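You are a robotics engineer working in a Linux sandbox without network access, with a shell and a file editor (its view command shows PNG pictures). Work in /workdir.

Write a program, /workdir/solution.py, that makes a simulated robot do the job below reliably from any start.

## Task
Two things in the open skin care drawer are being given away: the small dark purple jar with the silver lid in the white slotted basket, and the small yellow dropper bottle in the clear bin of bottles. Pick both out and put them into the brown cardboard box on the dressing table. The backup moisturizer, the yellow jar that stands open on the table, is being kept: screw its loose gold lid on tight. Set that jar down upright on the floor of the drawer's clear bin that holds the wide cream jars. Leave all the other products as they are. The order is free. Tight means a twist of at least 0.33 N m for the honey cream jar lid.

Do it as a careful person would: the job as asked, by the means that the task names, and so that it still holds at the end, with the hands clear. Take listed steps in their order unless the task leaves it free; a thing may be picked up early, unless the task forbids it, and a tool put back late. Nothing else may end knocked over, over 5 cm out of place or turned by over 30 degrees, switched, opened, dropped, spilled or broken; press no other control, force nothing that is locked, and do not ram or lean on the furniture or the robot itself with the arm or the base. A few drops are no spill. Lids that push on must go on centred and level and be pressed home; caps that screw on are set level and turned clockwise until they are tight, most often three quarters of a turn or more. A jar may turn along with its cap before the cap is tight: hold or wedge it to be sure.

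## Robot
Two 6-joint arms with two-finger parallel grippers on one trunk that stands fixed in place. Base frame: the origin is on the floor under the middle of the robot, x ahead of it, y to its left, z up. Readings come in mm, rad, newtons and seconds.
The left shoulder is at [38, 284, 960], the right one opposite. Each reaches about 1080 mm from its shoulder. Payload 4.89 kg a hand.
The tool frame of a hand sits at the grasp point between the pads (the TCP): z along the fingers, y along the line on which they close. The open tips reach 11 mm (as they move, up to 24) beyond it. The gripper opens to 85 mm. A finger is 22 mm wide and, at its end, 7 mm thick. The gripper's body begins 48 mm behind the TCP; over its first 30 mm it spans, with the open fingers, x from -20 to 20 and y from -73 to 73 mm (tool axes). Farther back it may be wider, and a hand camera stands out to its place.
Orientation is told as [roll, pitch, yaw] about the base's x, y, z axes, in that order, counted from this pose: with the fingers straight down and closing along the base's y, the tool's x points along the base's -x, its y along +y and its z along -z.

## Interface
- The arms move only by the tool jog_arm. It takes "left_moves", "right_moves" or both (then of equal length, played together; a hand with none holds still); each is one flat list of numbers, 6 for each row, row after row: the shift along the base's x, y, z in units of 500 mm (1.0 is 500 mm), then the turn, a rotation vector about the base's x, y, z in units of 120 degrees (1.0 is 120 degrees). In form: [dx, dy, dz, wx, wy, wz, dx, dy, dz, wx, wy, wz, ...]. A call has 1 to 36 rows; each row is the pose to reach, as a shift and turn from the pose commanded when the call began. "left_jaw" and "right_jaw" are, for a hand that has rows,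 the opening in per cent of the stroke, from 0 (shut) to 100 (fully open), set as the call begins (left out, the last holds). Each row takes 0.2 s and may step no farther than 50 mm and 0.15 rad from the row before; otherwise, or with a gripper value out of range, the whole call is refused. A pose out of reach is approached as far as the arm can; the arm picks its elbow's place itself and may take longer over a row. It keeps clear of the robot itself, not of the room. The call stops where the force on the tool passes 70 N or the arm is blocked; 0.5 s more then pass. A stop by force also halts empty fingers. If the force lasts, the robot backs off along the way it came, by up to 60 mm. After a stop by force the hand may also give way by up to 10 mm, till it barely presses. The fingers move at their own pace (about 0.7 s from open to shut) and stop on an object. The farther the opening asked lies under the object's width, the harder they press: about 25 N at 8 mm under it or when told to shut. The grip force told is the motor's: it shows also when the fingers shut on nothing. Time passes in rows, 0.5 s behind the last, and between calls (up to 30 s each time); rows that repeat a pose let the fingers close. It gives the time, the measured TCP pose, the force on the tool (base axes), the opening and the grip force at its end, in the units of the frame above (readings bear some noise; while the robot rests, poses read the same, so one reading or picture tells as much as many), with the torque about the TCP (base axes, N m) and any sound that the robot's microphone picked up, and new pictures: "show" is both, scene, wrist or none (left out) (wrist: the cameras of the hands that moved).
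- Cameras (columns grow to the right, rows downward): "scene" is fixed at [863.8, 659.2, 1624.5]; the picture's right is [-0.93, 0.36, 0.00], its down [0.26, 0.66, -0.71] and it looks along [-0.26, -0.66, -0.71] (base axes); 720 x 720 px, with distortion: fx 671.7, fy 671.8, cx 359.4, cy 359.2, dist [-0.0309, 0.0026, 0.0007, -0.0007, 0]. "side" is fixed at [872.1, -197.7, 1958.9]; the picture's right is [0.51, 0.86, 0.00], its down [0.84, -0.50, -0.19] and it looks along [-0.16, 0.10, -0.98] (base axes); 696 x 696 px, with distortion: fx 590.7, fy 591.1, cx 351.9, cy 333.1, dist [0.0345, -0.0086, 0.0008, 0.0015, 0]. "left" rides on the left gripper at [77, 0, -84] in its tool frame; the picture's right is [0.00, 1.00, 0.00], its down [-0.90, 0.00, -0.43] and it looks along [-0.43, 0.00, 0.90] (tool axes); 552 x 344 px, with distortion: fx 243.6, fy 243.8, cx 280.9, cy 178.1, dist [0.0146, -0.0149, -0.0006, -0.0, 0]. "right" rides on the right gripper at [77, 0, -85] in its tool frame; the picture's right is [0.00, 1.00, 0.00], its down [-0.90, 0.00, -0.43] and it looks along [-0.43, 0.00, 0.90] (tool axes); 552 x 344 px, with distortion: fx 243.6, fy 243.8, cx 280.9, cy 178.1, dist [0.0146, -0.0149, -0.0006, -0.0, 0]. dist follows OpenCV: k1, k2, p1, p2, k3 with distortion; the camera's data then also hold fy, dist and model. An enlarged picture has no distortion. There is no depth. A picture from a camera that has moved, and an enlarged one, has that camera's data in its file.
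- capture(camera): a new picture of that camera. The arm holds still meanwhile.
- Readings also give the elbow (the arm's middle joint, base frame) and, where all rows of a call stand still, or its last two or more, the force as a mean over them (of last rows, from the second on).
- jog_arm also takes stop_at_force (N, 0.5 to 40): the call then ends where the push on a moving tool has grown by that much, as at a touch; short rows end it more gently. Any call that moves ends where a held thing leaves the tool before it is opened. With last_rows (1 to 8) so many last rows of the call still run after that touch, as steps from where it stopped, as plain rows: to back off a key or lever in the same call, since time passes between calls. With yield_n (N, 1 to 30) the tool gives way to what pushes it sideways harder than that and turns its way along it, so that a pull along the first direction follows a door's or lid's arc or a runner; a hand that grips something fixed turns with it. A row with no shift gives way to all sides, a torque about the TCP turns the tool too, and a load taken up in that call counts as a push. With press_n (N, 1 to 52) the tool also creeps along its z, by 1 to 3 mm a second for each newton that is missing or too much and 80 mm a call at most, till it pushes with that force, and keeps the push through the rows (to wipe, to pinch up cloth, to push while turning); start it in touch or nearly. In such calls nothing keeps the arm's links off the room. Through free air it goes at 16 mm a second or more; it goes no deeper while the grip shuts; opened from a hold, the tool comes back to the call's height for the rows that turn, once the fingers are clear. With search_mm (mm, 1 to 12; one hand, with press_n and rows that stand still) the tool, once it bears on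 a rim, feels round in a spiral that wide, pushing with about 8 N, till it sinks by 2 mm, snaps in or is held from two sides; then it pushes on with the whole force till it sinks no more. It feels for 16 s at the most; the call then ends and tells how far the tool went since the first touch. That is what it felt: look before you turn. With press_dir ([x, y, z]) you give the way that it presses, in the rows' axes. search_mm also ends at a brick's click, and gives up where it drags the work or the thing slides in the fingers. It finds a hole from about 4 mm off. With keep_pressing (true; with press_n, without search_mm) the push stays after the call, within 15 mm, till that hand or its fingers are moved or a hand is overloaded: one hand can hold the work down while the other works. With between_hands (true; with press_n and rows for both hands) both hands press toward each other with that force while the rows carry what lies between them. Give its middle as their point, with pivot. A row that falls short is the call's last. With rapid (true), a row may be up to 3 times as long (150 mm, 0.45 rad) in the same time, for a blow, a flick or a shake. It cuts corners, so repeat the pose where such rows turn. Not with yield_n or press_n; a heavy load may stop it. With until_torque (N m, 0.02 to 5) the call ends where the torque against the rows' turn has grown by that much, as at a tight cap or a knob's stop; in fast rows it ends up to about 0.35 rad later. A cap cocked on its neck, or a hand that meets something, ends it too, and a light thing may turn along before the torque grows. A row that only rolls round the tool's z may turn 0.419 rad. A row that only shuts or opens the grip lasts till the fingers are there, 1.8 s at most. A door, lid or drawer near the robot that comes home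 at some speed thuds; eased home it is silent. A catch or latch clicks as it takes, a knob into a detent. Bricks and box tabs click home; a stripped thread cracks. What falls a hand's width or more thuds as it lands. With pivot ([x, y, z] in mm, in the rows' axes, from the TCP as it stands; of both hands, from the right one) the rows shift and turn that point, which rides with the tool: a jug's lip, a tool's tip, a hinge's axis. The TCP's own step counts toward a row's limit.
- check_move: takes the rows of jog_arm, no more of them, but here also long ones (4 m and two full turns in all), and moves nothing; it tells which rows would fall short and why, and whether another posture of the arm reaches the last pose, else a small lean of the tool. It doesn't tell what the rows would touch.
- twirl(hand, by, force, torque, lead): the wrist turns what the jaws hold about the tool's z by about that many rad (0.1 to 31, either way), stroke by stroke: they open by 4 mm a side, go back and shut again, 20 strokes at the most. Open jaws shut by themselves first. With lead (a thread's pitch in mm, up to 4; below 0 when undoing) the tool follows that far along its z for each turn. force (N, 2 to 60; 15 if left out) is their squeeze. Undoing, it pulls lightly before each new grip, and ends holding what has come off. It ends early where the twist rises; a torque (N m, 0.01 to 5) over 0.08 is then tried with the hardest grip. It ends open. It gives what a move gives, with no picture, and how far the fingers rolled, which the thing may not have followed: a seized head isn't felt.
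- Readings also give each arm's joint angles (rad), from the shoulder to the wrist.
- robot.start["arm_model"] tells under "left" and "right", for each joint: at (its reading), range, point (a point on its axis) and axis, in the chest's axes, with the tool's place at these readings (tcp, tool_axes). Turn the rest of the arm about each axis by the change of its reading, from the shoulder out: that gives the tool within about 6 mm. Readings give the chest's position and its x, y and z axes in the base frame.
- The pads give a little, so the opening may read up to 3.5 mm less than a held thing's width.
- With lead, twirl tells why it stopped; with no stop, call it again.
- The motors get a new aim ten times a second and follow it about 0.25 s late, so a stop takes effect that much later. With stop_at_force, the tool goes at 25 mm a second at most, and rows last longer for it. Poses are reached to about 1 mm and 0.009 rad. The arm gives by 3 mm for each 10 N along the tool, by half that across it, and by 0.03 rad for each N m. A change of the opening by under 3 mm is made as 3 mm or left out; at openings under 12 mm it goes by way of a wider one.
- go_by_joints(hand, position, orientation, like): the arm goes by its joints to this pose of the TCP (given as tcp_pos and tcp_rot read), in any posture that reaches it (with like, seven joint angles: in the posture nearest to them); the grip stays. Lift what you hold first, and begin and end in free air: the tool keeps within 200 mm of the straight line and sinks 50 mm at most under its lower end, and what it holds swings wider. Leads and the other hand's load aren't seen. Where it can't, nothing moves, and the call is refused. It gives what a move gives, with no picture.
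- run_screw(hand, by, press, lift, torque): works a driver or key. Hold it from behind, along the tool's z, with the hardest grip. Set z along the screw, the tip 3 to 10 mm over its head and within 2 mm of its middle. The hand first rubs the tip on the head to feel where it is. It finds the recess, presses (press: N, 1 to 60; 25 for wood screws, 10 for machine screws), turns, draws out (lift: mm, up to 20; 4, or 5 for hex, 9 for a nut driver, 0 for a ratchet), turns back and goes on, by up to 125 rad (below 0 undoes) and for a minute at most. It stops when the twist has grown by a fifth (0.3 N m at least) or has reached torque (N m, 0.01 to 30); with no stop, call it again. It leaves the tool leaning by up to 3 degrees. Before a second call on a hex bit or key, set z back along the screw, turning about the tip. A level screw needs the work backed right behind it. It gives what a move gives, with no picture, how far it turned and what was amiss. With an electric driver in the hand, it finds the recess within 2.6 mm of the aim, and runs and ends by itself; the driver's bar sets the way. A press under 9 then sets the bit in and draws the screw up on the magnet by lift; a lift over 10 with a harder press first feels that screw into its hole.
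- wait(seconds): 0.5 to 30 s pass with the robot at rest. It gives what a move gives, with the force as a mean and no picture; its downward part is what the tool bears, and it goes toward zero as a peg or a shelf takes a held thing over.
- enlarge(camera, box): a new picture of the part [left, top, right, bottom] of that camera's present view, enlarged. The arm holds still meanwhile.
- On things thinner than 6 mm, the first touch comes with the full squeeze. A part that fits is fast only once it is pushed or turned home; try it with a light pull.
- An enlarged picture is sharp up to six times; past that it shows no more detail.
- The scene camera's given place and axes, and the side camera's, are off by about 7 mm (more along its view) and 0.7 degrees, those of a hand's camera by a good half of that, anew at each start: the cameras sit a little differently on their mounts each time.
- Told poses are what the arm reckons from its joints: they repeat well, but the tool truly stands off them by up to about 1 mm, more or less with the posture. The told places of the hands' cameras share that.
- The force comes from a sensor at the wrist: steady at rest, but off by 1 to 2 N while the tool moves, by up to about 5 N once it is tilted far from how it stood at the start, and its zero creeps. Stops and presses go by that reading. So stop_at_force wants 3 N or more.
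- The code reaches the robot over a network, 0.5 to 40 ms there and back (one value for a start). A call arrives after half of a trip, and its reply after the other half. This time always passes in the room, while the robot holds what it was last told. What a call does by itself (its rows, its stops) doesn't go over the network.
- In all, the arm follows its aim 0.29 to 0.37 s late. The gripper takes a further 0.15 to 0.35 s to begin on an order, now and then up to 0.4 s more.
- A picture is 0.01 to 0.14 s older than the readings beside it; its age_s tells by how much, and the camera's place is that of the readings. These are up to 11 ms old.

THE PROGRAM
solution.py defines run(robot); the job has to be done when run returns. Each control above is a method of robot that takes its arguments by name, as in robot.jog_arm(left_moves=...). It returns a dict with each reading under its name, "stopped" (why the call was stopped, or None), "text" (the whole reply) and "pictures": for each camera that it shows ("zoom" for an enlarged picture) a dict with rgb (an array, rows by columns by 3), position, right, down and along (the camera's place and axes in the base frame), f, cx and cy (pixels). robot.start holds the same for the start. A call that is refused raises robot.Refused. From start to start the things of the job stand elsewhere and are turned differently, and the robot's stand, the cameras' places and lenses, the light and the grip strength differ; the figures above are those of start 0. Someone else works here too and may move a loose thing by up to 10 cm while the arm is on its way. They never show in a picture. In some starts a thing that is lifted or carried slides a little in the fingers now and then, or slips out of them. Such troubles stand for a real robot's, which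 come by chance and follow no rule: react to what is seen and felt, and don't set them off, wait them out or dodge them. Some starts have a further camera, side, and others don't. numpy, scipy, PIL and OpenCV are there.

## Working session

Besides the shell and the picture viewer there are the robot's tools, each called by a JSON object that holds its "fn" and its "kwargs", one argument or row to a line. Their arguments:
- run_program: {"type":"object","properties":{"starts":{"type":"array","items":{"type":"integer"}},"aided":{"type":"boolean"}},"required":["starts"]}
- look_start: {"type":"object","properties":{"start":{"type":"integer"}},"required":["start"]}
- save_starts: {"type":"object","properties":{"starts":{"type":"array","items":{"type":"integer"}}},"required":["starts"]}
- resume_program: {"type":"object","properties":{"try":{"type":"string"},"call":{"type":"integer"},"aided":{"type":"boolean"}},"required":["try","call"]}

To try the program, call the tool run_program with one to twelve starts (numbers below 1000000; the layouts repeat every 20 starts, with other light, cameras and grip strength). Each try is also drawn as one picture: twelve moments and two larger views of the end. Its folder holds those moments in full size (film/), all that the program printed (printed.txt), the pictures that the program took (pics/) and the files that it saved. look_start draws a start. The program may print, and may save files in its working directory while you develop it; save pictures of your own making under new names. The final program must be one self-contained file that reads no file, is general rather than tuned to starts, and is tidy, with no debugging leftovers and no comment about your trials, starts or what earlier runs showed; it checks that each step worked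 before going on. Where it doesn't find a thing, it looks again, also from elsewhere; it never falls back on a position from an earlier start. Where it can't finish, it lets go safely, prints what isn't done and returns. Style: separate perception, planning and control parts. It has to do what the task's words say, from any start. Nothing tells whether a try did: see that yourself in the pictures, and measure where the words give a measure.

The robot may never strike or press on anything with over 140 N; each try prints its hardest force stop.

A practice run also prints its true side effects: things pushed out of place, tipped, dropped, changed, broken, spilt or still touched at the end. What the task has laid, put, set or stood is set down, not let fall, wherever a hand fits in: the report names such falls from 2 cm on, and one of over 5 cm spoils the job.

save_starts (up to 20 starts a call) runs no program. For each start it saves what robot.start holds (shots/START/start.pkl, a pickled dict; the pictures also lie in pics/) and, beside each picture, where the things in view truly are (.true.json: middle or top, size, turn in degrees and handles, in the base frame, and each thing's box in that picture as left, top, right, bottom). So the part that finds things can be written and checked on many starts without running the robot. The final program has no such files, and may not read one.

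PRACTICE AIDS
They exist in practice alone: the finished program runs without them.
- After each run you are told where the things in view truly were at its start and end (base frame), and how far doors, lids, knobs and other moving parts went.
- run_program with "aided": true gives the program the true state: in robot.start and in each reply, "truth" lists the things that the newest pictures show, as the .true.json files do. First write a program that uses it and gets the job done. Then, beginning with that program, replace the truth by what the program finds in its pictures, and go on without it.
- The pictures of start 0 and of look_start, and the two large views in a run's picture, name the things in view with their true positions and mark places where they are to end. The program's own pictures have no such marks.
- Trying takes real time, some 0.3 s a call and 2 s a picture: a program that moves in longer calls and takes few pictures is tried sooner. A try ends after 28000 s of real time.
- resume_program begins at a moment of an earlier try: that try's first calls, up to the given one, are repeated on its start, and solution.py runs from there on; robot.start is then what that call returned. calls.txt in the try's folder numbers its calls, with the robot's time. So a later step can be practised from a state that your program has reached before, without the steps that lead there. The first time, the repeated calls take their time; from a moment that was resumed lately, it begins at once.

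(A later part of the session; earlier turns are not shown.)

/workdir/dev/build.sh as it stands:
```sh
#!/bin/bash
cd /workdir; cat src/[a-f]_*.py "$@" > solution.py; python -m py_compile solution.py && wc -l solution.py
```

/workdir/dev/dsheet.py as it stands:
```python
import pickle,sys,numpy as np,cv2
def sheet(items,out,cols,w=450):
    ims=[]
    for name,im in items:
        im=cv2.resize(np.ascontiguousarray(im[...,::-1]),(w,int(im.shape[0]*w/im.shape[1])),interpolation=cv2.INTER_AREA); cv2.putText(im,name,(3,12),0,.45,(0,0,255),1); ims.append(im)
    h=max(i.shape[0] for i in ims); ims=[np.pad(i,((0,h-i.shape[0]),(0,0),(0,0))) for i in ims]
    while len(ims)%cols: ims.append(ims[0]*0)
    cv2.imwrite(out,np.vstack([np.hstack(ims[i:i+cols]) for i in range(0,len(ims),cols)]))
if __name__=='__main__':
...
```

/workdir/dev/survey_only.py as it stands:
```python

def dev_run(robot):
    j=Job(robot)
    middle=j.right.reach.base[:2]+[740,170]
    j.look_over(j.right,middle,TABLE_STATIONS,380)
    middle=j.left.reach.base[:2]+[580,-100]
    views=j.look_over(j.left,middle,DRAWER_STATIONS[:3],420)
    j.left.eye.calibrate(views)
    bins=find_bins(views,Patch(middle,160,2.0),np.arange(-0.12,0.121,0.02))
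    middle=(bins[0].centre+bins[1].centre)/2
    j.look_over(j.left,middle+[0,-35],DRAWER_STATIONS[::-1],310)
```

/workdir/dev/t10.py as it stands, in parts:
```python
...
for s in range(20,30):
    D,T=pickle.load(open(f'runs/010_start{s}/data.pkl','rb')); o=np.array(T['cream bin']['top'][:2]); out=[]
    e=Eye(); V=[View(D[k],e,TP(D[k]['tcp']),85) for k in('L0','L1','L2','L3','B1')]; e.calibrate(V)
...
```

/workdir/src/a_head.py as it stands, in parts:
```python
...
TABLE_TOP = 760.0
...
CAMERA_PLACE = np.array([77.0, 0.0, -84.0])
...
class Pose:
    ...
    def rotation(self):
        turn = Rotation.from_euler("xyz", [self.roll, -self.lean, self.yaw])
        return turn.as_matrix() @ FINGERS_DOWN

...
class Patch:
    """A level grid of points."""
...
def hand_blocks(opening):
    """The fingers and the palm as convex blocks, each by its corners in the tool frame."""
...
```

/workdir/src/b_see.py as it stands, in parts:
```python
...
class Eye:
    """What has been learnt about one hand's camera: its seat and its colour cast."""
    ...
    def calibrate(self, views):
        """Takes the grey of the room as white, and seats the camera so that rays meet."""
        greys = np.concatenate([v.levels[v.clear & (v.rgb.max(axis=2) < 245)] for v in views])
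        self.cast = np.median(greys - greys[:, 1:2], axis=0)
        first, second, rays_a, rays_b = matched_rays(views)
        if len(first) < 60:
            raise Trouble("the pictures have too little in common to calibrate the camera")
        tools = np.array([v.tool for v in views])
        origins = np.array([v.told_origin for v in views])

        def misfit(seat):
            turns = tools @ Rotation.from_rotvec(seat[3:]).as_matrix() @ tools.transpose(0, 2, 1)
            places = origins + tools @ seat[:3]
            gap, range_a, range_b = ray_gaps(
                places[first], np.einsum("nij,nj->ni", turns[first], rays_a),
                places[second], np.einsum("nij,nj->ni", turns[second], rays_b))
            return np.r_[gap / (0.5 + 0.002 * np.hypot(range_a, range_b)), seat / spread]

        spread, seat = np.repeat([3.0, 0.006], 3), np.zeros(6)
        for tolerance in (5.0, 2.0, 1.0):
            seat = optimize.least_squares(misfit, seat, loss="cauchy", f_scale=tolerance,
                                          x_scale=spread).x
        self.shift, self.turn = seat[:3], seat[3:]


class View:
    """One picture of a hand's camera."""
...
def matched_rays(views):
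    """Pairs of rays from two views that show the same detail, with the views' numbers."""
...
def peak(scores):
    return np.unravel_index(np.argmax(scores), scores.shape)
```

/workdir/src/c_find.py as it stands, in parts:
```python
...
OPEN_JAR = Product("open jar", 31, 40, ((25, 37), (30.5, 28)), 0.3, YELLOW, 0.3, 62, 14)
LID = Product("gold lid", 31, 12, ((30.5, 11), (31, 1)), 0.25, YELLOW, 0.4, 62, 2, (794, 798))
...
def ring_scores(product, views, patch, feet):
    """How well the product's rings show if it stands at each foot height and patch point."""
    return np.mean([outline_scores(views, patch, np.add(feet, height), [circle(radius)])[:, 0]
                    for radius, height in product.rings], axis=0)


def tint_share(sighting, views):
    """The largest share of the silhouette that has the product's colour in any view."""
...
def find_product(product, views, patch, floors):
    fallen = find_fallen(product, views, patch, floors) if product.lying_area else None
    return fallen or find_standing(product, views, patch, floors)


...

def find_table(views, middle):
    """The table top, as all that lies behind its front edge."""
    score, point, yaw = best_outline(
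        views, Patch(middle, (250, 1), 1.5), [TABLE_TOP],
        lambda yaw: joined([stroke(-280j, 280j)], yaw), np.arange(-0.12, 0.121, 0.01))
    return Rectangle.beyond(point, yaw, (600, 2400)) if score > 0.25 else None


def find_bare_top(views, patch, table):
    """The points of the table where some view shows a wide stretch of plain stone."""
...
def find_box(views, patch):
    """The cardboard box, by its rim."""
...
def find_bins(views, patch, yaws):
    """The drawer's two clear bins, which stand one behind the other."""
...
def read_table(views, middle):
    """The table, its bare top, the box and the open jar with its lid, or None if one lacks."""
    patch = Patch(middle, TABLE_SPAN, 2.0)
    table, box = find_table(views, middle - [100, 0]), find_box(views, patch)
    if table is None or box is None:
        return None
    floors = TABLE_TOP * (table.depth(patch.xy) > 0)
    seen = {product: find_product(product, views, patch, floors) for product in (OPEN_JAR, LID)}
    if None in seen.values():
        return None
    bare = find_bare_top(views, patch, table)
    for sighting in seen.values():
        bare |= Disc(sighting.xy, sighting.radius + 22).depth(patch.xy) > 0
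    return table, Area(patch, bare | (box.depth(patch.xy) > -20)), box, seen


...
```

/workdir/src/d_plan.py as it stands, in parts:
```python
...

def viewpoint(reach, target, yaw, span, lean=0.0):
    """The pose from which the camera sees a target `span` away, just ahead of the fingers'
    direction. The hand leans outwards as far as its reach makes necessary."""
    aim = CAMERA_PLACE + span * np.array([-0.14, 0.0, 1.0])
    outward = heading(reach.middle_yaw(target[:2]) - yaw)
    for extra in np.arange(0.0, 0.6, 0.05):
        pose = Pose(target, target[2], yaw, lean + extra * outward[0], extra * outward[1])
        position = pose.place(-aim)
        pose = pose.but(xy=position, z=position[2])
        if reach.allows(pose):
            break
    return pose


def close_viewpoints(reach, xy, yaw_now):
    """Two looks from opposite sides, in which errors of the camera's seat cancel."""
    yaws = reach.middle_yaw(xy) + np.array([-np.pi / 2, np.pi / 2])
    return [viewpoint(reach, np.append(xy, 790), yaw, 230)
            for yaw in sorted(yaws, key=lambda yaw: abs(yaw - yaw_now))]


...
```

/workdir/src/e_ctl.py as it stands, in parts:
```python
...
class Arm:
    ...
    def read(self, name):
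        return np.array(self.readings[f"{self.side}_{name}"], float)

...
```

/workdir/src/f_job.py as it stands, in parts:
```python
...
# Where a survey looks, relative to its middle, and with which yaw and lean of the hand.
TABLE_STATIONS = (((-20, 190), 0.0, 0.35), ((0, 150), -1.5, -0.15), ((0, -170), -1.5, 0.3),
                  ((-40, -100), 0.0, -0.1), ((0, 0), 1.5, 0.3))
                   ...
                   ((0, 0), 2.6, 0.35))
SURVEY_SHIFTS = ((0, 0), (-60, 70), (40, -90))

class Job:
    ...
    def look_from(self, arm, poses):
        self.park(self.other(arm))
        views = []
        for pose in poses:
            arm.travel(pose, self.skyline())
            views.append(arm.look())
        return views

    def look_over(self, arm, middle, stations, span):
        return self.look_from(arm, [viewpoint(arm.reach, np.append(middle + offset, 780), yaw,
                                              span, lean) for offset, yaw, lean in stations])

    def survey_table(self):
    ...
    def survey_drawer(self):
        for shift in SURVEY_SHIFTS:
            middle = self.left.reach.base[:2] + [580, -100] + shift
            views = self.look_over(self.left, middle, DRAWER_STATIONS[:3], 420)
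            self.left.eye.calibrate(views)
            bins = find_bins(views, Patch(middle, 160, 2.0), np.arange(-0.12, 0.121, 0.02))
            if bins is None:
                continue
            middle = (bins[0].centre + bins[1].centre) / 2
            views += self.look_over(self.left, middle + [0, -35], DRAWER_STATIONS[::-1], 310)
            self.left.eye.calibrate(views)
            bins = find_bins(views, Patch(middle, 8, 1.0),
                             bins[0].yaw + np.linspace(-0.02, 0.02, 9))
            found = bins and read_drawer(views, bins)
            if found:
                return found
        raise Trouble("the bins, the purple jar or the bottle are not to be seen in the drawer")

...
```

{"fn": "run_program", "kwargs": {
  "starts": [0,2,3,5,9,12],
  "aided": true
}}

```text
start 0: the program ran to its end; ended at 40 s after 18 calls; force stops 0; side effects: none; picture: runs/013_start0/film.png
truly, at the start (base frame, mm): retinol cream jar middle [757.0, 129.0, 779.0], turned 0.0 degrees; give-away box middle [865.0, -458.0, 805.0], turned 97.0 degrees; glow oil bottle middle [817.0, 288.0, 757.0], turned -90.0 degrees; honey cream jar middle [925.0, -64.0, 780.0], turned -29.0 degrees; cream bin top [618.0, 285.0, 734.0], turned -90.0 degrees; neck cream jar lid middle [577.0, 210.0, 790.0], turned -90.0 degrees; rose lotion bottle cap middle [669.0, 196.0, 807.0], turned -90.0 degrees; neck cream jar middle [577.0, 210.0, 764.0], turned -90.0 degrees; vitamin serum bottle cap middle [721.0, 233.0, 802.0], turned -90.0 degrees; renewing serum bottle dropper middle [722.0, 198.0, 786.0], turned -90.0 degrees; cream spatula middle [650.0, 306.0, 780.0], turned -62.0 degrees; lip care stick middle [587.0, 141.0, 750.0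], turned -96.0 degrees; plumping cream jar lid middle [650.0, 306.0, 771.0], turned -90.0 degrees; lip shine stick middle [596.0, 157.0, 750.0], turned 92.0 degrees; lip shine stick cap middle [569.0, 156.0, 745.0], turned 92.0 degrees; rose lotion bottle middle [669.0, 196.0, 768.0], turned -90.0 degrees
truly, at the end (base frame, mm): retinol cream jar middle [757.0, 129.0, 779.0], turned 0.0 degrees; give-away box middle [865.0, -458.0, 805.0], turned 97.0 degrees; glow oil bottle middle [817.0, 288.0, 757.0], turned -90.0 degrees; honey cream jar middle [925.0, -64.0, 780.0], turned -29.0 degrees; cream bin top [618.0, 285.0, 734.0], turned -90.0 degrees; barrier cream jar lid middle [646.0, 365.0, 776.0], turned -90.0 degrees; day lotion bottle cap middle [781.0, 292.0, 813.0], turned -90.0 degrees; cream spatula middle [650.0, 306.0, 780.0], turned -62.0 degrees; face mist bottle cap middle [795.0, 376.0, 801.0], turned -50.0 degrees; plumping cream jar lid middle [650.0, 306.0, 771.0], turned -90.0 degrees; vitamin serum bottle cap middle [721.0, 233.0, 802.0], turned -90.0 degrees; barrier cream jar middle [646.0, 365.0, 757.0], turned -90.0 degrees; night serum bottle cap middle [828.0, 375.0, 800.0], turned -60.0 degrees; rose lotion bottle cap middle [669.0, 196.0, 807.0], turned -90.0 degrees; cleansing oil bottle cap middle [817.0, 335.0, 792.0], turned -70.0 degrees; peptide serum bottle dropper middle [768.0, 245.0, 783.0], turned -90.0 degrees
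Traceback (most recent call last):
  File "solution.py", line 1426, in run
    if 'dev_run' in globals(): dev_run(Proxy())
                               ~~~~~~~^^^^^^^^^
  File "solution.py", line 1440, in dev_run
    j.left.eye.calibrate(views)
    ~~~~~~~~~~~~~~~~~~~~^^^^^^^
  File "solution.py", line 221, in calibrate
    raise Trouble("the pictures have too little in common to calibrate the camera")
<run_path>.Trouble: the pictures have too little in common to calibrate the camera

start 2: the program ran to its end; ended at 41 s after 18 calls; force stops 0; side effects: none; picture: runs/013_start2/film.png
truly, at the start (base frame, mm): retinol cream jar middle [657.0, 129.0, 779.0], turned 0.0 degrees; give-away box middle [712.0, -501.0, 805.0], turned 108.0 degrees; glow oil bottle middle [717.0, 288.0, 757.0], turned -90.0 degrees; honey cream jar middle [669.0, -162.0, 780.0], turned 115.0 degrees; cream bin top [518.0, 285.0, 734.0], turned -90.0 degrees; rose lotion bottle cap middle [569.0, 196.0, 807.0], turned -90.0 degrees; renewing serum bottle dropper middle [622.0, 197.0, 786.0], turned -90.0 degrees; vitamin serum bottle cap middle [621.0, 233.0, 802.0], turned -90.0 degrees; neck cream jar lid middle [477.0, 210.0, 790.0], turned -90.0 degrees; essence bottle cap middle [665.0, 201.0, 809.0], turned -90.0 degrees; lip scrub jar lid middle [592.0, 147.0, 775.0], turned 111.0 degrees; retinol cream jar lid middle [657.0, 129.0, 794.0], turned 0.0 degrees; rose lotion bottle middle [569.0, 196.0, 768.0], turned -90.0 degrees; peptide serum bottle dropper middle [668.0, 245.0, 783.0], turned -90.0 degrees; day lotion bottle cap middle [681.0, 292.0, 813.0], turned -90.0 degrees; neck cream jar middle [477.0, 210.0, 764.0], turned -90.0 degrees
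truly, at the end (base frame, mm): retinol cream jar middle [657.0, 129.0, 779.0], turned 0.0 degrees; give-away box middle [712.0, -501.0, 805.0], turned 108.0 degrees; glow oil bottle middle [717.0, 288.0, 757.0], turned -90.0 degrees; honey cream jar middle [669.0, -162.0, 780.0], turned 115.0 degrees; cream bin top [518.0, 285.0, 734.0], turned -90.0 degrees; day lotion bottle cap middle [681.0, 292.0, 813.0], turned -90.0 degrees; face mist bottle cap middle [695.0, 376.0, 801.0], turned -50.0 degrees; night serum bottle cap middle [728.0, 375.0, 800.0], turned -60.0 degrees; cleansing oil bottle cap middle [717.0, 335.0, 792.0], turned -70.0 degrees; vitamin serum bottle cap middle [621.0, 233.0, 802.0], turned -90.0 degrees; peptide serum bottle dropper middle [668.0, 245.0, 783.0], turned -90.0 degrees; barrier cream jar lid middle [546.0, 365.0, 776.0], turned -90.0 degrees; glow oil bottle dropper middle [717.0, 288.0, 774.0], turned -90.0 degrees; cream spatula middle [550.0, 306.0, 780.0], turned -62.0 degrees; face mist bottle middle [695.0, 376.0, 765.0], turned -50.0 degrees; essence bottle cap middle [665.0, 201.0, 809.0], turned -90.0 degrees
Traceback (most recent call last):
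  File "solution.py", line 1426, in run
    if 'dev_run' in globals(): dev_run(Proxy())
                               ~~~~~~~^^^^^^^^^
  File "solution.py", line 1440, in dev_run
    j.left.eye.calibrate(views)
    ~~~~~~~~~~~~~~~~~~~~^^^^^^^
  File "solution.py", line 221, in calibrate
    raise Trouble("the pictures have too little in common to calibrate the camera")
<run_path>.Trouble: the pictures have too little in common to calibrate the camera

start 3: the program ran to its end; ended at 40 s after 18 calls; force stops 0; side effects: none; picture: runs/013_start3/film.png
truly, at the start (base frame, mm): retinol cream jar middle [657.0, 129.0, 779.0], turned 0.0 degrees; give-away box middle [739.0, -546.0, 805.0], turned -18.0 degrees; glow oil bottle middle [717.0, 288.0, 757.0], turned -90.0 degrees; honey cream jar middle [871.0, -181.0, 780.0], turned -176.0 degrees; cream bin top [518.0, 285.0, 734.0], turned -90.0 degrees; rose lotion bottle cap middle [569.0, 196.0, 807.0], turned -90.0 degrees; renewing serum bottle dropper middle [622.0, 197.0, 786.0], turned -90.0 degrees; vitamin serum bottle cap middle [621.0, 233.0, 802.0], turned -90.0 degrees; neck cream jar lid middle [477.0, 210.0, 790.0], turned -90.0 degrees; essence bottle cap middle [665.0, 201.0, 809.0], turned -90.0 degrees; retinol cream jar lid middle [657.0, 129.0, 794.0], turned 0.0 degrees; lip scrub jar lid middle [592.0, 147.0, 775.0], turned 111.0 degrees; peptide serum bottle dropper middle [668.0, 245.0, 783.0], turned -90.0 degrees; rose lotion bottle middle [569.0, 196.0, 768.0], turned -90.0 degrees; day lotion bottle cap middle [681.0, 292.0, 813.0], turned -90.0 degrees; lip scrub jar middle [596.0, 145.0, 763.0], turned 111.0 degrees
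truly, at the end (base frame, mm): retinol cream jar middle [657.0, 129.0, 779.0], turned 0.0 degrees; give-away box middle [739.0, -546.0, 805.0], turned -18.0 degrees; glow oil bottle middle [717.0, 288.0, 757.0], turned -90.0 degrees; honey cream jar middle [871.0, -181.0, 780.0], turned -176.0 degrees; cream bin top [518.0, 285.0, 734.0], turned -90.0 degrees; day lotion bottle cap middle [681.0, 292.0, 813.0], turned -90.0 degrees; face mist bottle cap middle [695.0, 376.0, 801.0], turned -50.0 degrees; night serum bottle cap middle [728.0, 375.0, 800.0], turned -60.0 degrees; cleansing oil bottle cap middle [717.0, 335.0, 792.0], turned -70.0 degrees; vitamin serum bottle cap middle [621.0, 233.0, 802.0], turned -90.0 degrees; peptide serum bottle dropper middle [668.0, 245.0, 783.0], turned -90.0 degrees; barrier cream jar lid middle [546.0, 365.0, 776.0], turned -90.0 degrees; glow oil bottle dropper middle [717.0, 288.0, 774.0], turned -90.0 degrees; cream spatula middle [550.0, 306.0, 780.0], turned -62.0 degrees; face mist bottle middle [695.0, 376.0, 765.0], turned -50.0 degrees; essence bottle cap middle [665.0, 201.0, 809.0], turned -90.0 degrees
Traceback (most recent call last):
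  File "solution.py", line 1426, in run
    if 'dev_run' in globals(): dev_run(Proxy())
                               ~~~~~~~^^^^^^^^^
  File "solution.py", line 1440, in dev_run
    j.left.eye.calibrate(views)
    ~~~~~~~~~~~~~~~~~~~~^^^^^^^
  File "solution.py", line 221, in calibrate
    raise Trouble("the pictures have too little in common to calibrate the camera")
<run_path>.Trouble: the pictures have too little in common to calibrate the camera

start 5: the program ran to its end; ended at 57 s after 26 calls; force stops 0; side effects: none; picture: runs/013_start5/film.png
truly, at the start (base frame, mm): retinol cream jar middle [657.0, 229.0, 779.0], turned 0.0 degrees; give-away box middle [767.0, -434.0, 805.0], turned -73.0 degrees; glow oil bottle middle [717.0, 388.0, 757.0], turned -90.0 degrees; honey cream jar middle [670.0, 71.0, 780.0], turned 45.0 degrees; cream bin top [518.0, 385.0, 734.0], turned -90.0 degrees; rose lotion bottle cap middle [569.0, 296.0, 807.0], turned -90.0 degrees; neck cream jar lid middle [477.0, 310.0, 790.0], turned -90.0 degrees; renewing serum bottle dropper middle [622.0, 297.0, 786.0], turned -90.0 degrees; vitamin serum bottle cap middle [621.0, 333.0, 802.0], turned -90.0 degrees; essence bottle cap middle [665.0, 301.0, 809.0], turned -90.0 degrees; lip scrub jar lid middle [592.0, 247.0, 775.0], turned 111.0 degrees; honey cream jar lid middle [780.0, -80.0, 766.0], turned -90.0 degrees; neck cream jar middle [477.0, 310.0, 764.0], turned -90.0 degrees; retinol cream jar lid middle [657.0, 229.0, 794.0], turned 0.0 degrees; rose lotion bottle middle [569.0, 296.0, 768.0], turned -90.0 degrees; peptide serum bottle dropper middle [668.0, 345.0, 783.0], turned -90.0 degrees
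truly, at the end (base frame, mm): retinol cream jar middle [657.0, 229.0, 779.0], turned 0.0 degrees; give-away box middle [767.0, -434.0, 805.0], turned -73.0 degrees; glow oil bottle middle [717.0, 388.0, 757.0], turned -90.0 degrees; honey cream jar middle [670.0, 71.0, 780.0], turned 45.0 degrees; cream bin top [518.0, 385.0, 734.0], turned -90.0 degrees; rose lotion bottle cap middle [569.0, 296.0, 807.0], turned -90.0 degrees; renewing serum bottle dropper middle [622.0, 297.0, 786.0], turned -90.0 degrees; vitamin serum bottle cap middle [621.0, 333.0, 802.0], turned -90.0 degrees; essence bottle cap middle [665.0, 301.0, 809.0], turned -90.0 degrees; retinol cream jar lid middle [657.0, 229.0, 794.0], turned 0.0 degrees; peptide serum bottle dropper middle [668.0, 345.0, 783.0], turned -90.0 degrees; lip scrub jar lid middle [592.0, 247.0, 775.0], turned 111.0 degrees; day lotion bottle cap middle [681.0, 392.0, 813.0], turned -90.0 degrees; rose lotion bottle middle [569.0, 296.0, 768.0], turned -90.0 degrees; renewing serum bottle middle [622.0, 297.0, 766.0], turned -90.0 degrees; black serum bottle dropper middle [718.0, 299.0, 781.0], turned -89.0 degrees
truly, parts that move: skin care drawer slides from 0 (shut) to 445 (open) mm: 445 at the start, 445 to 445 on the way, 445 at the end

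start 9: the program ran to its end; ended at 40 s after 18 calls; force stops 0; side effects: none; picture: runs/013_start9/film.png
truly, at the start (base frame, mm): retinol cream jar middle [757.0, 179.0, 779.0], turned 0.0 degrees; give-away box middle [836.0, -410.0, 805.0], turned -39.0 degrees; glow oil bottle middle [817.0, 338.0, 757.0], turned -90.0 degrees; honey cream jar middle [851.0, 56.0, 780.0], turned 147.0 degrees; cream bin top [618.0, 335.0, 734.0], turned -90.0 degrees; rose lotion bottle cap middle [669.0, 246.0, 807.0], turned -90.0 degrees; neck cream jar lid middle [577.0, 260.0, 790.0], turned -90.0 degrees; vitamin serum bottle cap middle [721.0, 283.0, 802.0], turned -90.0 degrees; renewing serum bottle dropper middle [722.0, 247.0, 786.0], turned -90.0 degrees; essence bottle cap middle [765.0, 251.0, 809.0], turned -90.0 degrees; cream spatula middle [650.0, 356.0, 780.0], turned -62.0 degrees; day lotion bottle cap middle [781.0, 342.0, 813.0], turned -90.0 degrees; peptide serum bottle dropper middle [768.0, 295.0, 783.0], turned -90.0 degrees; plumping cream jar lid middle [650.0, 356.0, 771.0], turned -90.0 degrees; neck cream jar middle [577.0, 260.0, 764.0], turned -90.0 degrees; rose lotion bottle middle [669.0, 246.0, 768.0], turned -90.0 degrees
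truly, at the end (base frame, mm): retinol cream jar middle [757.0, 179.0, 779.0], turned 0.0 degrees; give-away box middle [836.0, -410.0, 805.0], turned -39.0 degrees; glow oil bottle middle [817.0, 338.0, 757.0], turned -90.0 degrees; honey cream jar middle [851.0, 56.0, 780.0], turned 147.0 degrees; cream bin top [618.0, 335.0, 734.0], turned -90.0 degrees; day lotion bottle cap middle [781.0, 342.0, 813.0], turned -90.0 degrees; vitamin serum bottle cap middle [721.0, 283.0, 802.0], turned -90.0 degrees; cream spatula middle [650.0, 356.0, 780.0], turned -62.0 degrees; barrier cream jar lid middle [646.0, 415.0, 776.0], turned -90.0 degrees; rose lotion bottle cap middle [669.0, 246.0, 807.0], turned -90.0 degrees; plumping cream jar lid middle [650.0, 356.0, 771.0], turned -90.0 degrees; face mist bottle cap middle [795.0, 426.0, 801.0], turned -50.0 degrees; renewing serum bottle dropper middle [722.0, 247.0, 786.0], turned -90.0 degrees; peptide serum bottle dropper middle [768.0, 295.0, 783.0], turned -90.0 degrees; neck cream jar lid middle [577.0, 260.0, 790.0], turned -90.0 degrees; essence bottle cap middle [765.0, 251.0, 809.0], turned -90.0 degrees
Traceback (most recent call last):
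  File "solution.py", line 1426, in run
    if 'dev_run' in globals(): dev_run(Proxy())
                               ~~~~~~~^^^^^^^^^
  File "solution.py", line 1440, in dev_run
    j.left.eye.calibrate(views)
    ~~~~~~~~~~~~~~~~~~~~^^^^^^^
  File "solution.py", line 221, in calibrate
    raise Trouble("the pictures have too little in common to calibrate the camera")
<run_path>.Trouble: the pictures have too little in common to calibrate the camera

start 12: the program ran to its end; ended at 39 s after 18 calls; force stops 0; side effects: none; picture: runs/013_start12/film.png
truly, at the start (base frame, mm): retinol cream jar middle [657.0, 229.0, 779.0], turned 0.0 degrees; give-away box middle [740.0, -225.0, 805.0], turned 176.0 degrees; glow oil bottle middle [717.0, 388.0, 757.0], turned -90.0 degrees; honey cream jar middle [685.0, 23.0, 780.0], turned -2.0 degrees; cream bin top [518.0, 385.0, 734.0], turned -90.0 degrees; rose lotion bottle cap middle [569.0, 296.0, 807.0], turned -90.0 degrees; neck cream jar lid middle [477.0, 310.0, 790.0], turned -90.0 degrees; vitamin serum bottle cap middle [621.0, 333.0, 802.0], turned -90.0 degrees; renewing serum bottle dropper middle [622.0, 298.0, 786.0], turned -90.0 degrees; cream spatula middle [550.0, 406.0, 780.0], turned -62.0 degrees; day lotion bottle cap middle [681.0, 392.0, 813.0], turned -90.0 degrees; plumping cream jar lid middle [550.0, 406.0, 771.0], turned -90.0 degrees; essence bottle cap middle [665.0, 301.0, 809.0], turned -90.0 degrees; peptide serum bottle dropper middle [668.0, 345.0, 783.0], turned -90.0 degrees; neck cream jar middle [477.0, 310.0, 764.0], turned -90.0 degrees; barrier cream jar lid middle [546.0, 465.0, 776.0], turned -90.0 degrees
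truly, at the end (base frame, mm): retinol cream jar middle [657.0, 229.0, 779.0], turned 0.0 degrees; give-away box middle [740.0, -225.0, 805.0], turned 176.0 degrees; glow oil bottle middle [717.0, 388.0, 757.0], turned -90.0 degrees; honey cream jar middle [685.0, 23.0, 780.0], turned -2.0 degrees; cream bin top [518.0, 385.0, 734.0], turned -90.0 degrees; day lotion bottle cap middle [681.0, 392.0, 813.0], turned -90.0 degrees; vitamin serum bottle cap middle [621.0, 333.0, 802.0], turned -90.0 degrees; essence bottle cap middle [665.0, 301.0, 809.0], turned -90.0 degrees; peptide serum bottle dropper middle [668.0, 345.0, 783.0], turned -90.0 degrees; renewing serum bottle dropper middle [622.0, 298.0, 786.0], turned -90.0 degrees; face mist bottle cap middle [695.0, 476.0, 801.0], turned -50.0 degrees; rose lotion bottle cap middle [569.0, 296.0, 807.0], turned -90.0 degrees; cleansing oil bottle cap middle [717.0, 435.0, 792.0], turned -70.0 degrees; night serum bottle cap middle [728.0, 475.0, 800.0], turned -60.0 degrees; glow oil bottle dropper middle [717.0, 388.0, 774.0], turned -90.0 degrees; calming serum bottle dropper middle [708.0, 346.0, 774.0], turned -90.0 degrees
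Traceback (most recent call last):
  File "solution.py", line 1426, in run
    if 'dev_run' in globals(): dev_run(Proxy())
                               ~~~~~~~^^^^^^^^^
  File "solution.py", line 1440, in dev_run
    j.left.eye.calibrate(views)
    ~~~~~~~~~~~~~~~~~~~~^^^^^^^
  File "solution.py", line 221, in calibrate
    raise Trouble("the pictures have too little in common to calibrate the camera")
<run_path>.Trouble: the pictures have too little in common to calibrate the camera
```

```bash
cd /workdir; cat > dev/off.py <<'E'
import pickle,glob,sys,time,numpy as np
np.set_printoptions(suppress=True,precision=2,linewidth=200,legacy='1.25')
for _f in sorted(glob.glob('/workdir/src/[a-d]_*.py')): exec(compile(open(_f).read(),_f,'exec'))
sys.path.insert(0,'/workdir/dev')
from dsheet import sheet
J,L,P,Y,B='honey cream jar','honey cream jar lid','retinol cream jar','glow oil bottle','give-away box'
class TP:
    def __init__(s,t): s.position,s.rotation=t
    def place(s,p): return s.position+p@s.rotation.T
def load(f,seat=True):
    D,T,*E=pickle.load(open(f if f.endswith('pkl') else f+'/data.pkl','rb')); eyes={'left':Eye(),'right':Eye()}; V=[]
    if E and seat:
        for k in eyes: vars(eyes[k]).update(E[0][k])
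    for i,d in enumerate(D):
        v=View(d,eyes[d['side']],TP(d['tcp']),d.get('blocks') or hand_blocks(d['width'])); v.tag,v.truth,v.side,v.T,v.index,v.tcp=d['tag'],d['truth'],d['side'],d.get('T'),i,d['tcp'][0]; V.append(v)
    T0={}
    for v in V[:12][::-1]: T0.update(v.truth)
    return V,T0,eyes
E
sed -i 's/D,T=pickle.load/D,T,*_=pickle.load/; s/{d\[.tag.\]}/{d["tag"][:40]}/; s/f"{i} {d\["tag"\]\[:40\]}"/f'"'"'{i} {d["tag"][:40]}'"'"'/' dev/dsheet.py; tail -2 dev/dsheet.py
python dev/dsheet.py runs/013_start5; python - <<'E'
exec(open('/workdir/dev/off.py').read())
from collections import Counter
for f in sorted(glob.glob('/workdir/runs/013_*')):
    V,T,e=load(f,False)
    for vs in (V[:5],V[5:8],V[5:]):
        a,b,*_=matched_rays(vs); print(f[-7:],len(a),dict(Counter(zip(a.tolist(),b.tolist()))))
E
```

```text
    D,T,*_=pickle.load(open(sys.argv[1]+'/data.pkl','rb')); a,b=(int(sys.argv[2]),int(sys.argv[3])) if len(sys.argv)>2 else (0,99)
    sheet([(f'{i} {d["tag"][:40]}',d['rgb']) for i,d in enumerate(D) if a<=i<b],'dev/a.png',5,400)
_start0 350 {(1, 0): 42, (2, 0): 4, (2, 1): 47, (3, 0): 24, (3, 1): 61, (3, 2): 35, (4, 0): 20, (4, 1): 54, (4, 2): 7, (4, 3): 56}
_start0 27 {(1, 0): 12, (2, 1): 15}
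_start0 27 {(1, 0): 12, (2, 1): 15}
start12 275 {(1, 0): 25, (2, 0): 13, (2, 1): 43, (3, 0): 33, (3, 1): 20, (3, 2): 76, (4, 0): 1, (4, 1): 16, (4, 2): 4, (4, 3): 44}
start12 36 {(1, 0): 20, (2, 1): 16}
start12 36 {(1, 0): 20, (2, 1): 16}
_start2 490 {(1, 0): 47, (2, 0): 10, (2, 1): 46, (3, 0): 52, (3, 1): 75, (3, 2): 49, (4, 0): 28, (4, 1): 77, (4, 2): 12, (4, 3): 94}
_start2 29 {(1, 0): 21, (2, 1): 8}
_start2 29 {(1, 0): 21, (2, 1): 8}
_start3 391 {(1, 0): 41, (2, 0): 9, (2, 1): 89, (3, 0): 35, (3, 1): 56, (3, 2): 25, (4, 0): 17, (4, 1): 41, (4, 2): 11, (4, 3): 67}
_start3 45 {(1, 0): 19, (2, 0): 1, (2, 1): 25}
_start3 45 {(1, 0): 19, (2, 0): 1, (2, 1): 25}
_start5 390 {(1, 0): 52, (2, 0): 10, (2, 1): 30, (3, 0): 59, (3, 1): 58, (3, 2): 31, (4, 0): 22, (4, 1): 49, (4, 2): 4, (4, 3): 75}
_start5 63 {(1, 0): 27, (2, 1): 36}
_start5 930 {(1, 0): 27, (2, 1): 36, (3, 0): 23, (3, 1): 11, (3, 2): 37, (4, 0): 64, (4, 1): 32, (4, 2): 146, (4, 3): 11, (5, 0): 11, (5, 1): 224, (5, 2): 10, (5, 3): 6, (5, 4): 29, (6, 0): 117, (6, 1): 23, (6, 2): 67, (6, 3): 23, (6, 4): 1, (6, 5): 32}
_start9 367 {(1, 0): 34, (2, 0): 8, (2, 1): 75, (3, 0): 38, (3, 1): 42, (3, 2): 34, (4, 0): 12, (4, 1): 62, (4, 2): 12, (4, 3): 50}
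_start9 40 {(1, 0): 12, (2, 1): 28}
_start9 40 {(1, 0): 12, (2, 1): 28}
```

View /workdir/dev/a.png

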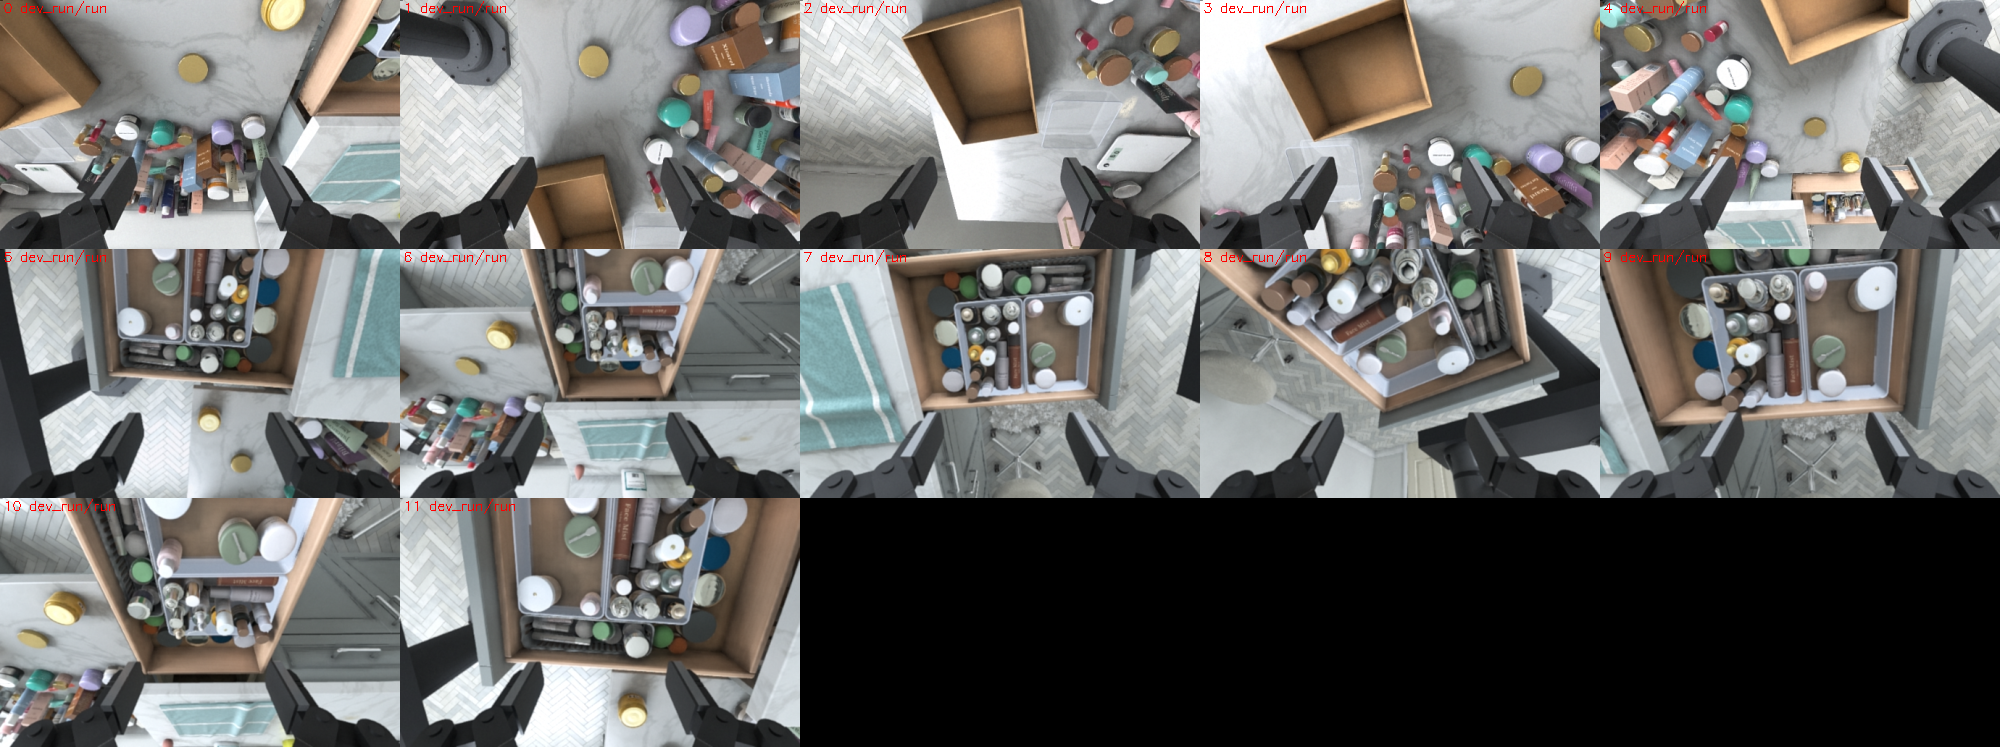

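```bash
cd /workdir; python - <<'E'
s=open('src/b_see.py').read()
a=s.index("        if len(first) < 60:"); b=s.index("        tools = np.array")
s=s[:a]+s[b:]
open('src/b_see.py','w').write(s)
E
cat > dev/t11.py <<'E'
exec(open('/workdir/dev/off.py').read())
_bo=best_outline
def best_outline(*a):
    r=_bo(*a); print('   bo %.2f'%r[0],r[1],'%.3f'%r[2]); return r
it=[]
for f in sorted(glob.glob(sys.argv[1])):
    V,T,e=load(f,False); R=V[:5]; Lv=V[5:12]; o=np.array(T['cream bin']['top'][:2]); print(f,o,T[B]['centre'],T[B]['yaw'])
    e['right'].calibrate(R); t=time.time(); r=read_table(R,np.array([800,-250.])); print(' shift',e['right'].shift,'%.1fs'%(time.time()-t))
    if r:
        table,bare,box,seen=r
        for p,n in((OPEN_JAR,J),(LID,L)):
            s=seen[p]; S=ring_scores(p,R,Patch(s.xy,2,.5),760+np.arange(-8,9)); print('  ',n,s.xy-T[n]['centre'][:2],s.foot,'dz',peak(S)[0]-8,'%.2f'%S.max(),'tint %.2f'%tint_share(s,R))
        it.append((f[-7:],np.dstack([np.clip(128+bare.depths*3+np.sign(bare.depths)*50,0,255).astype(np.uint8)]*3)))
    e['left'].calibrate(Lv[:3]); find_bins(Lv[:3],Patch((640,320),160,2.0),np.arange(-0.12,0.121,0.02))
sheet(it,'dev/a.png',3,600)
E
python dev/t11.py 'runs/013_*'
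```

```text
runs/013_start0 [618. 285.] [865.0, -458.0, 805.0] 97.0
   bo 0.51 [ 719.5 -248.5] -0.000
   bo 0.78 [ 866.02 -455.  ] 1.680
   bo 0.72 [ 866.02 -455.  ] 1.690
 shift [-1.29  2.4   3.37] 1.8s
   honey cream jar [0. 2.] 760.0 dz 1 0.68 tint 0.91
   honey cream jar lid [0.  1.5] 760.0 dz -3 0.58 tint 0.96
   bo 0.47 [700. 286.] 0.020
runs/013_start12 [518. 385.] [740.0, -225.0, 805.0] 176.0
   bo 0.39 [ 622.  -248.5] -0.000
   bo 0.74 [ 741.21 -224.94] 3.080
   bo 0.78 [ 741.21 -225.94] 3.070
 shift [-1.36  2.79 -1.11] 1.5s
   honey cream jar [ 1. -1.] 760.0 dz 2 0.65 tint 0.98
   honey cream jar lid [ 0. -2.] 760.0 dz 2 0.45 tint 1.00
   bo 0.52 [590. 386.] 0.000
runs/013_start2 [518. 285.] [712.0, -501.0, 805.0] 108.0
   bo 0.55 [ 622.  -251.5] -0.000
   bo 0.66 [ 713.17 -500.71] 1.880
   bo 0.71 [ 713.17 -500.71] 1.880
 shift [-0.79  4.01  5.33] 1.4s
   honey cream jar [ 1.  -0.5] 760.0 dz 1 0.69 tint 0.87
   honey cream jar lid [ 0.  -1.5] 760.0 dz 0 0.60 tint 0.95
   bo 0.44 [588. 278.] 0.020
runs/013_start3 [518. 285.] [739.0, -546.0, 805.0] -18.0
   bo 0.52 [ 622.  -251.5] -0.000
   bo 0.70 [ 739.95 -544.92] 2.840
   bo 0.68 [ 739.95 -544.92] 2.830
 shift [-2.48 -2.98  4.07] 1.5s
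   honey cream jar [0.5 1. ] 760.0 dz 2 0.70 tint 0.94
   honey cream jar lid [0. 0.] 760.0 dz 0 0.59 tint 0.95
   bo 0.52 [600. 286.] 0.000
runs/013_start5 [518. 385.] [767.0, -434.0, 805.0] -73.0
   bo 0.32 [ 917.5 -251.5] -0.100
   bo 0.75 [ 767.92 -434.99] 1.880
   bo 0.79 [ 766.92 -433.99] 1.870
 shift [-1.82  3.24 -1.32] 1.0s
   bo 0.50 [590. 386.] 0.000Traceback (most recent call last):
  File "/workdir/dev/t11.py", line 7, in <module>
    V,T,e=load(f,False); R=V[:5]; Lv=V[5:12]; o=np.array(T['cream bin']['top'][:2]); print(f,o,T[B]['centre'],T[B]['yaw'])
                                                         ~~~~~~~~~~~~~~^^^^^^^
KeyError: 'top'
```

View /workdir/dev/a.png

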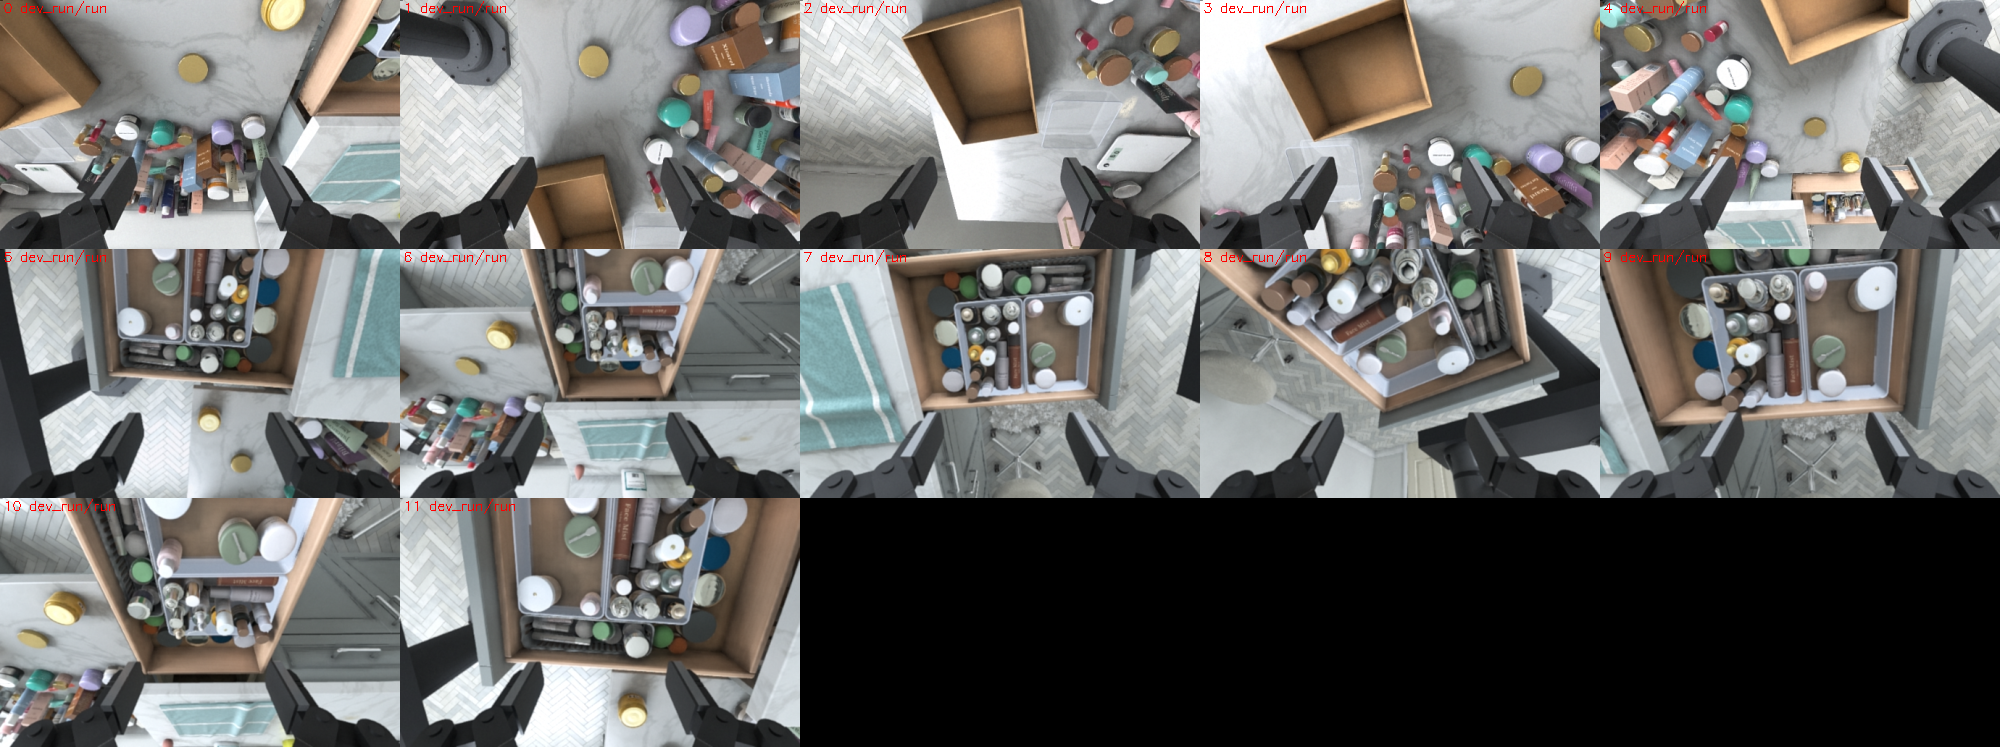

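```bash
cd /workdir; python - <<'E'
s=open('src/d_plan.py').read()
s=s.replace('''def viewpoint(reach, target, yaw, span, lean=0.0):
    """The pose from which the camera sees a target `span` away, just ahead of the fingers'
    direction. The hand leans outwards as far as its reach makes necessary."""
    aim = CAMERA_PLACE + span * np.array([-0.14, 0.0, 1.0])''','''def viewpoint(reach, target, yaw, lean, span, ahead):
    """The pose from which the camera sees a target `span` away, at a slope `ahead` of the
    fingers' direction. The hand leans outwards as far as its reach makes necessary."""
    aim = CAMERA_PLACE + span * np.array([-ahead, 0.0, 1.0])''')
s=s.replace("viewpoint(reach, np.append(xy, 790), yaw, 230)","viewpoint(reach, np.append(xy, 790), yaw, 0.0, 230, 0.14)")
open('src/d_plan.py','w').write(s)
s=open('src/f_job.py').read()
a=s.index("TABLE_STATIONS = "); b=s.index("SURVEY_SHIFTS =")
s=s[:a]+'''TABLE_STATIONS = (((-40, 200), 0.0, -0.1), ((0, 150), -1.5, -0.25), ((0, -170), -1.5, 0.2),
                  ((-20, -100), 0.0, 0.3), ((0, 50), 1.5, 0.15))
DRAWER_STATIONS = (((0, 0), -1.5, -0.25), ((0, 0), 0.0, 0.2), ((0, 0), 1.5, -0.25),
                   ((0, 0), 2.6, 0.2))
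'''+s[b:]
s=s.replace('''        return self.look_from(arm, [viewpoint(arm.reach, np.append(middle + offset, 780), yaw,
                                              span, lean) for offset, yaw, lean in stations])''','''        return self.look_from(arm, [
            viewpoint(arm.reach, np.append(middle + offset, 780), yaw, lean, span, 0.3)
            for offset, yaw, lean in stations])''')
s=s.replace("DRAWER_STATIONS[::-1], 310)","DRAWER_STATIONS[::-1], 320)")
s=s.replace('''Patch(middle, 8, 1.0),
                             bins[0].yaw + np.linspace(-0.02, 0.02, 9))''','''Patch(middle, 20, 1.0),
                             bins[0].yaw + np.linspace(-0.05, 0.05, 21))''')
open('src/f_job.py','w').write(s)
s=open('src/c_find.py').read()
s=s.replace('''def find_table(views, middle):
    """The table top, as all that lies behind its front edge."""
    score, point, yaw = best_outline(
        views, Patch(middle, (250, 1), 1.5), [TABLE_TOP],''','''def find_table(views, things):
    """The table top, as all that lies behind its front edge, which runs before the things."""
    middle = (things[:, 0].min() - 160, things[:, 1].mean())
    score, point, yaw = best_outline(
        views, Patch(middle, (140, 1), 1.5), [TABLE_TOP],''')
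a=s.index("    table, box = find_table(views, middle - [100, 0])"); b=s.index("    bare = find_bare_top(")
s=s[:a]+'''    box, floors = find_box(views, patch), np.full(patch.shape, TABLE_TOP)
    seen = {product: find_product(product, views, patch, floors) for product in (OPEN_JAR, LID)}
    if box is None or None in seen.values():
        return None
    table = find_table(views, np.array([box.centre - [60, 0], *(s.xy for s in seen.values())]))
    if table is None:
        return None
'''+s[b:]
open('src/c_find.py','w').write(s)
s=open('dev/survey_only.py').read().replace("310","320")
open('dev/survey_only.py','w').write(s)
E
sed -i "s/o=np.array(T\['cream bin'\]\['top'\]\[:2\])/o=np.array(T['cream bin'].get('top',T['cream bin'].get('centre'))[:2])/" dev/t11.py
dev/build.sh dev/tail.py dev/survey_only.py
```

```text
1443 solution.py
```

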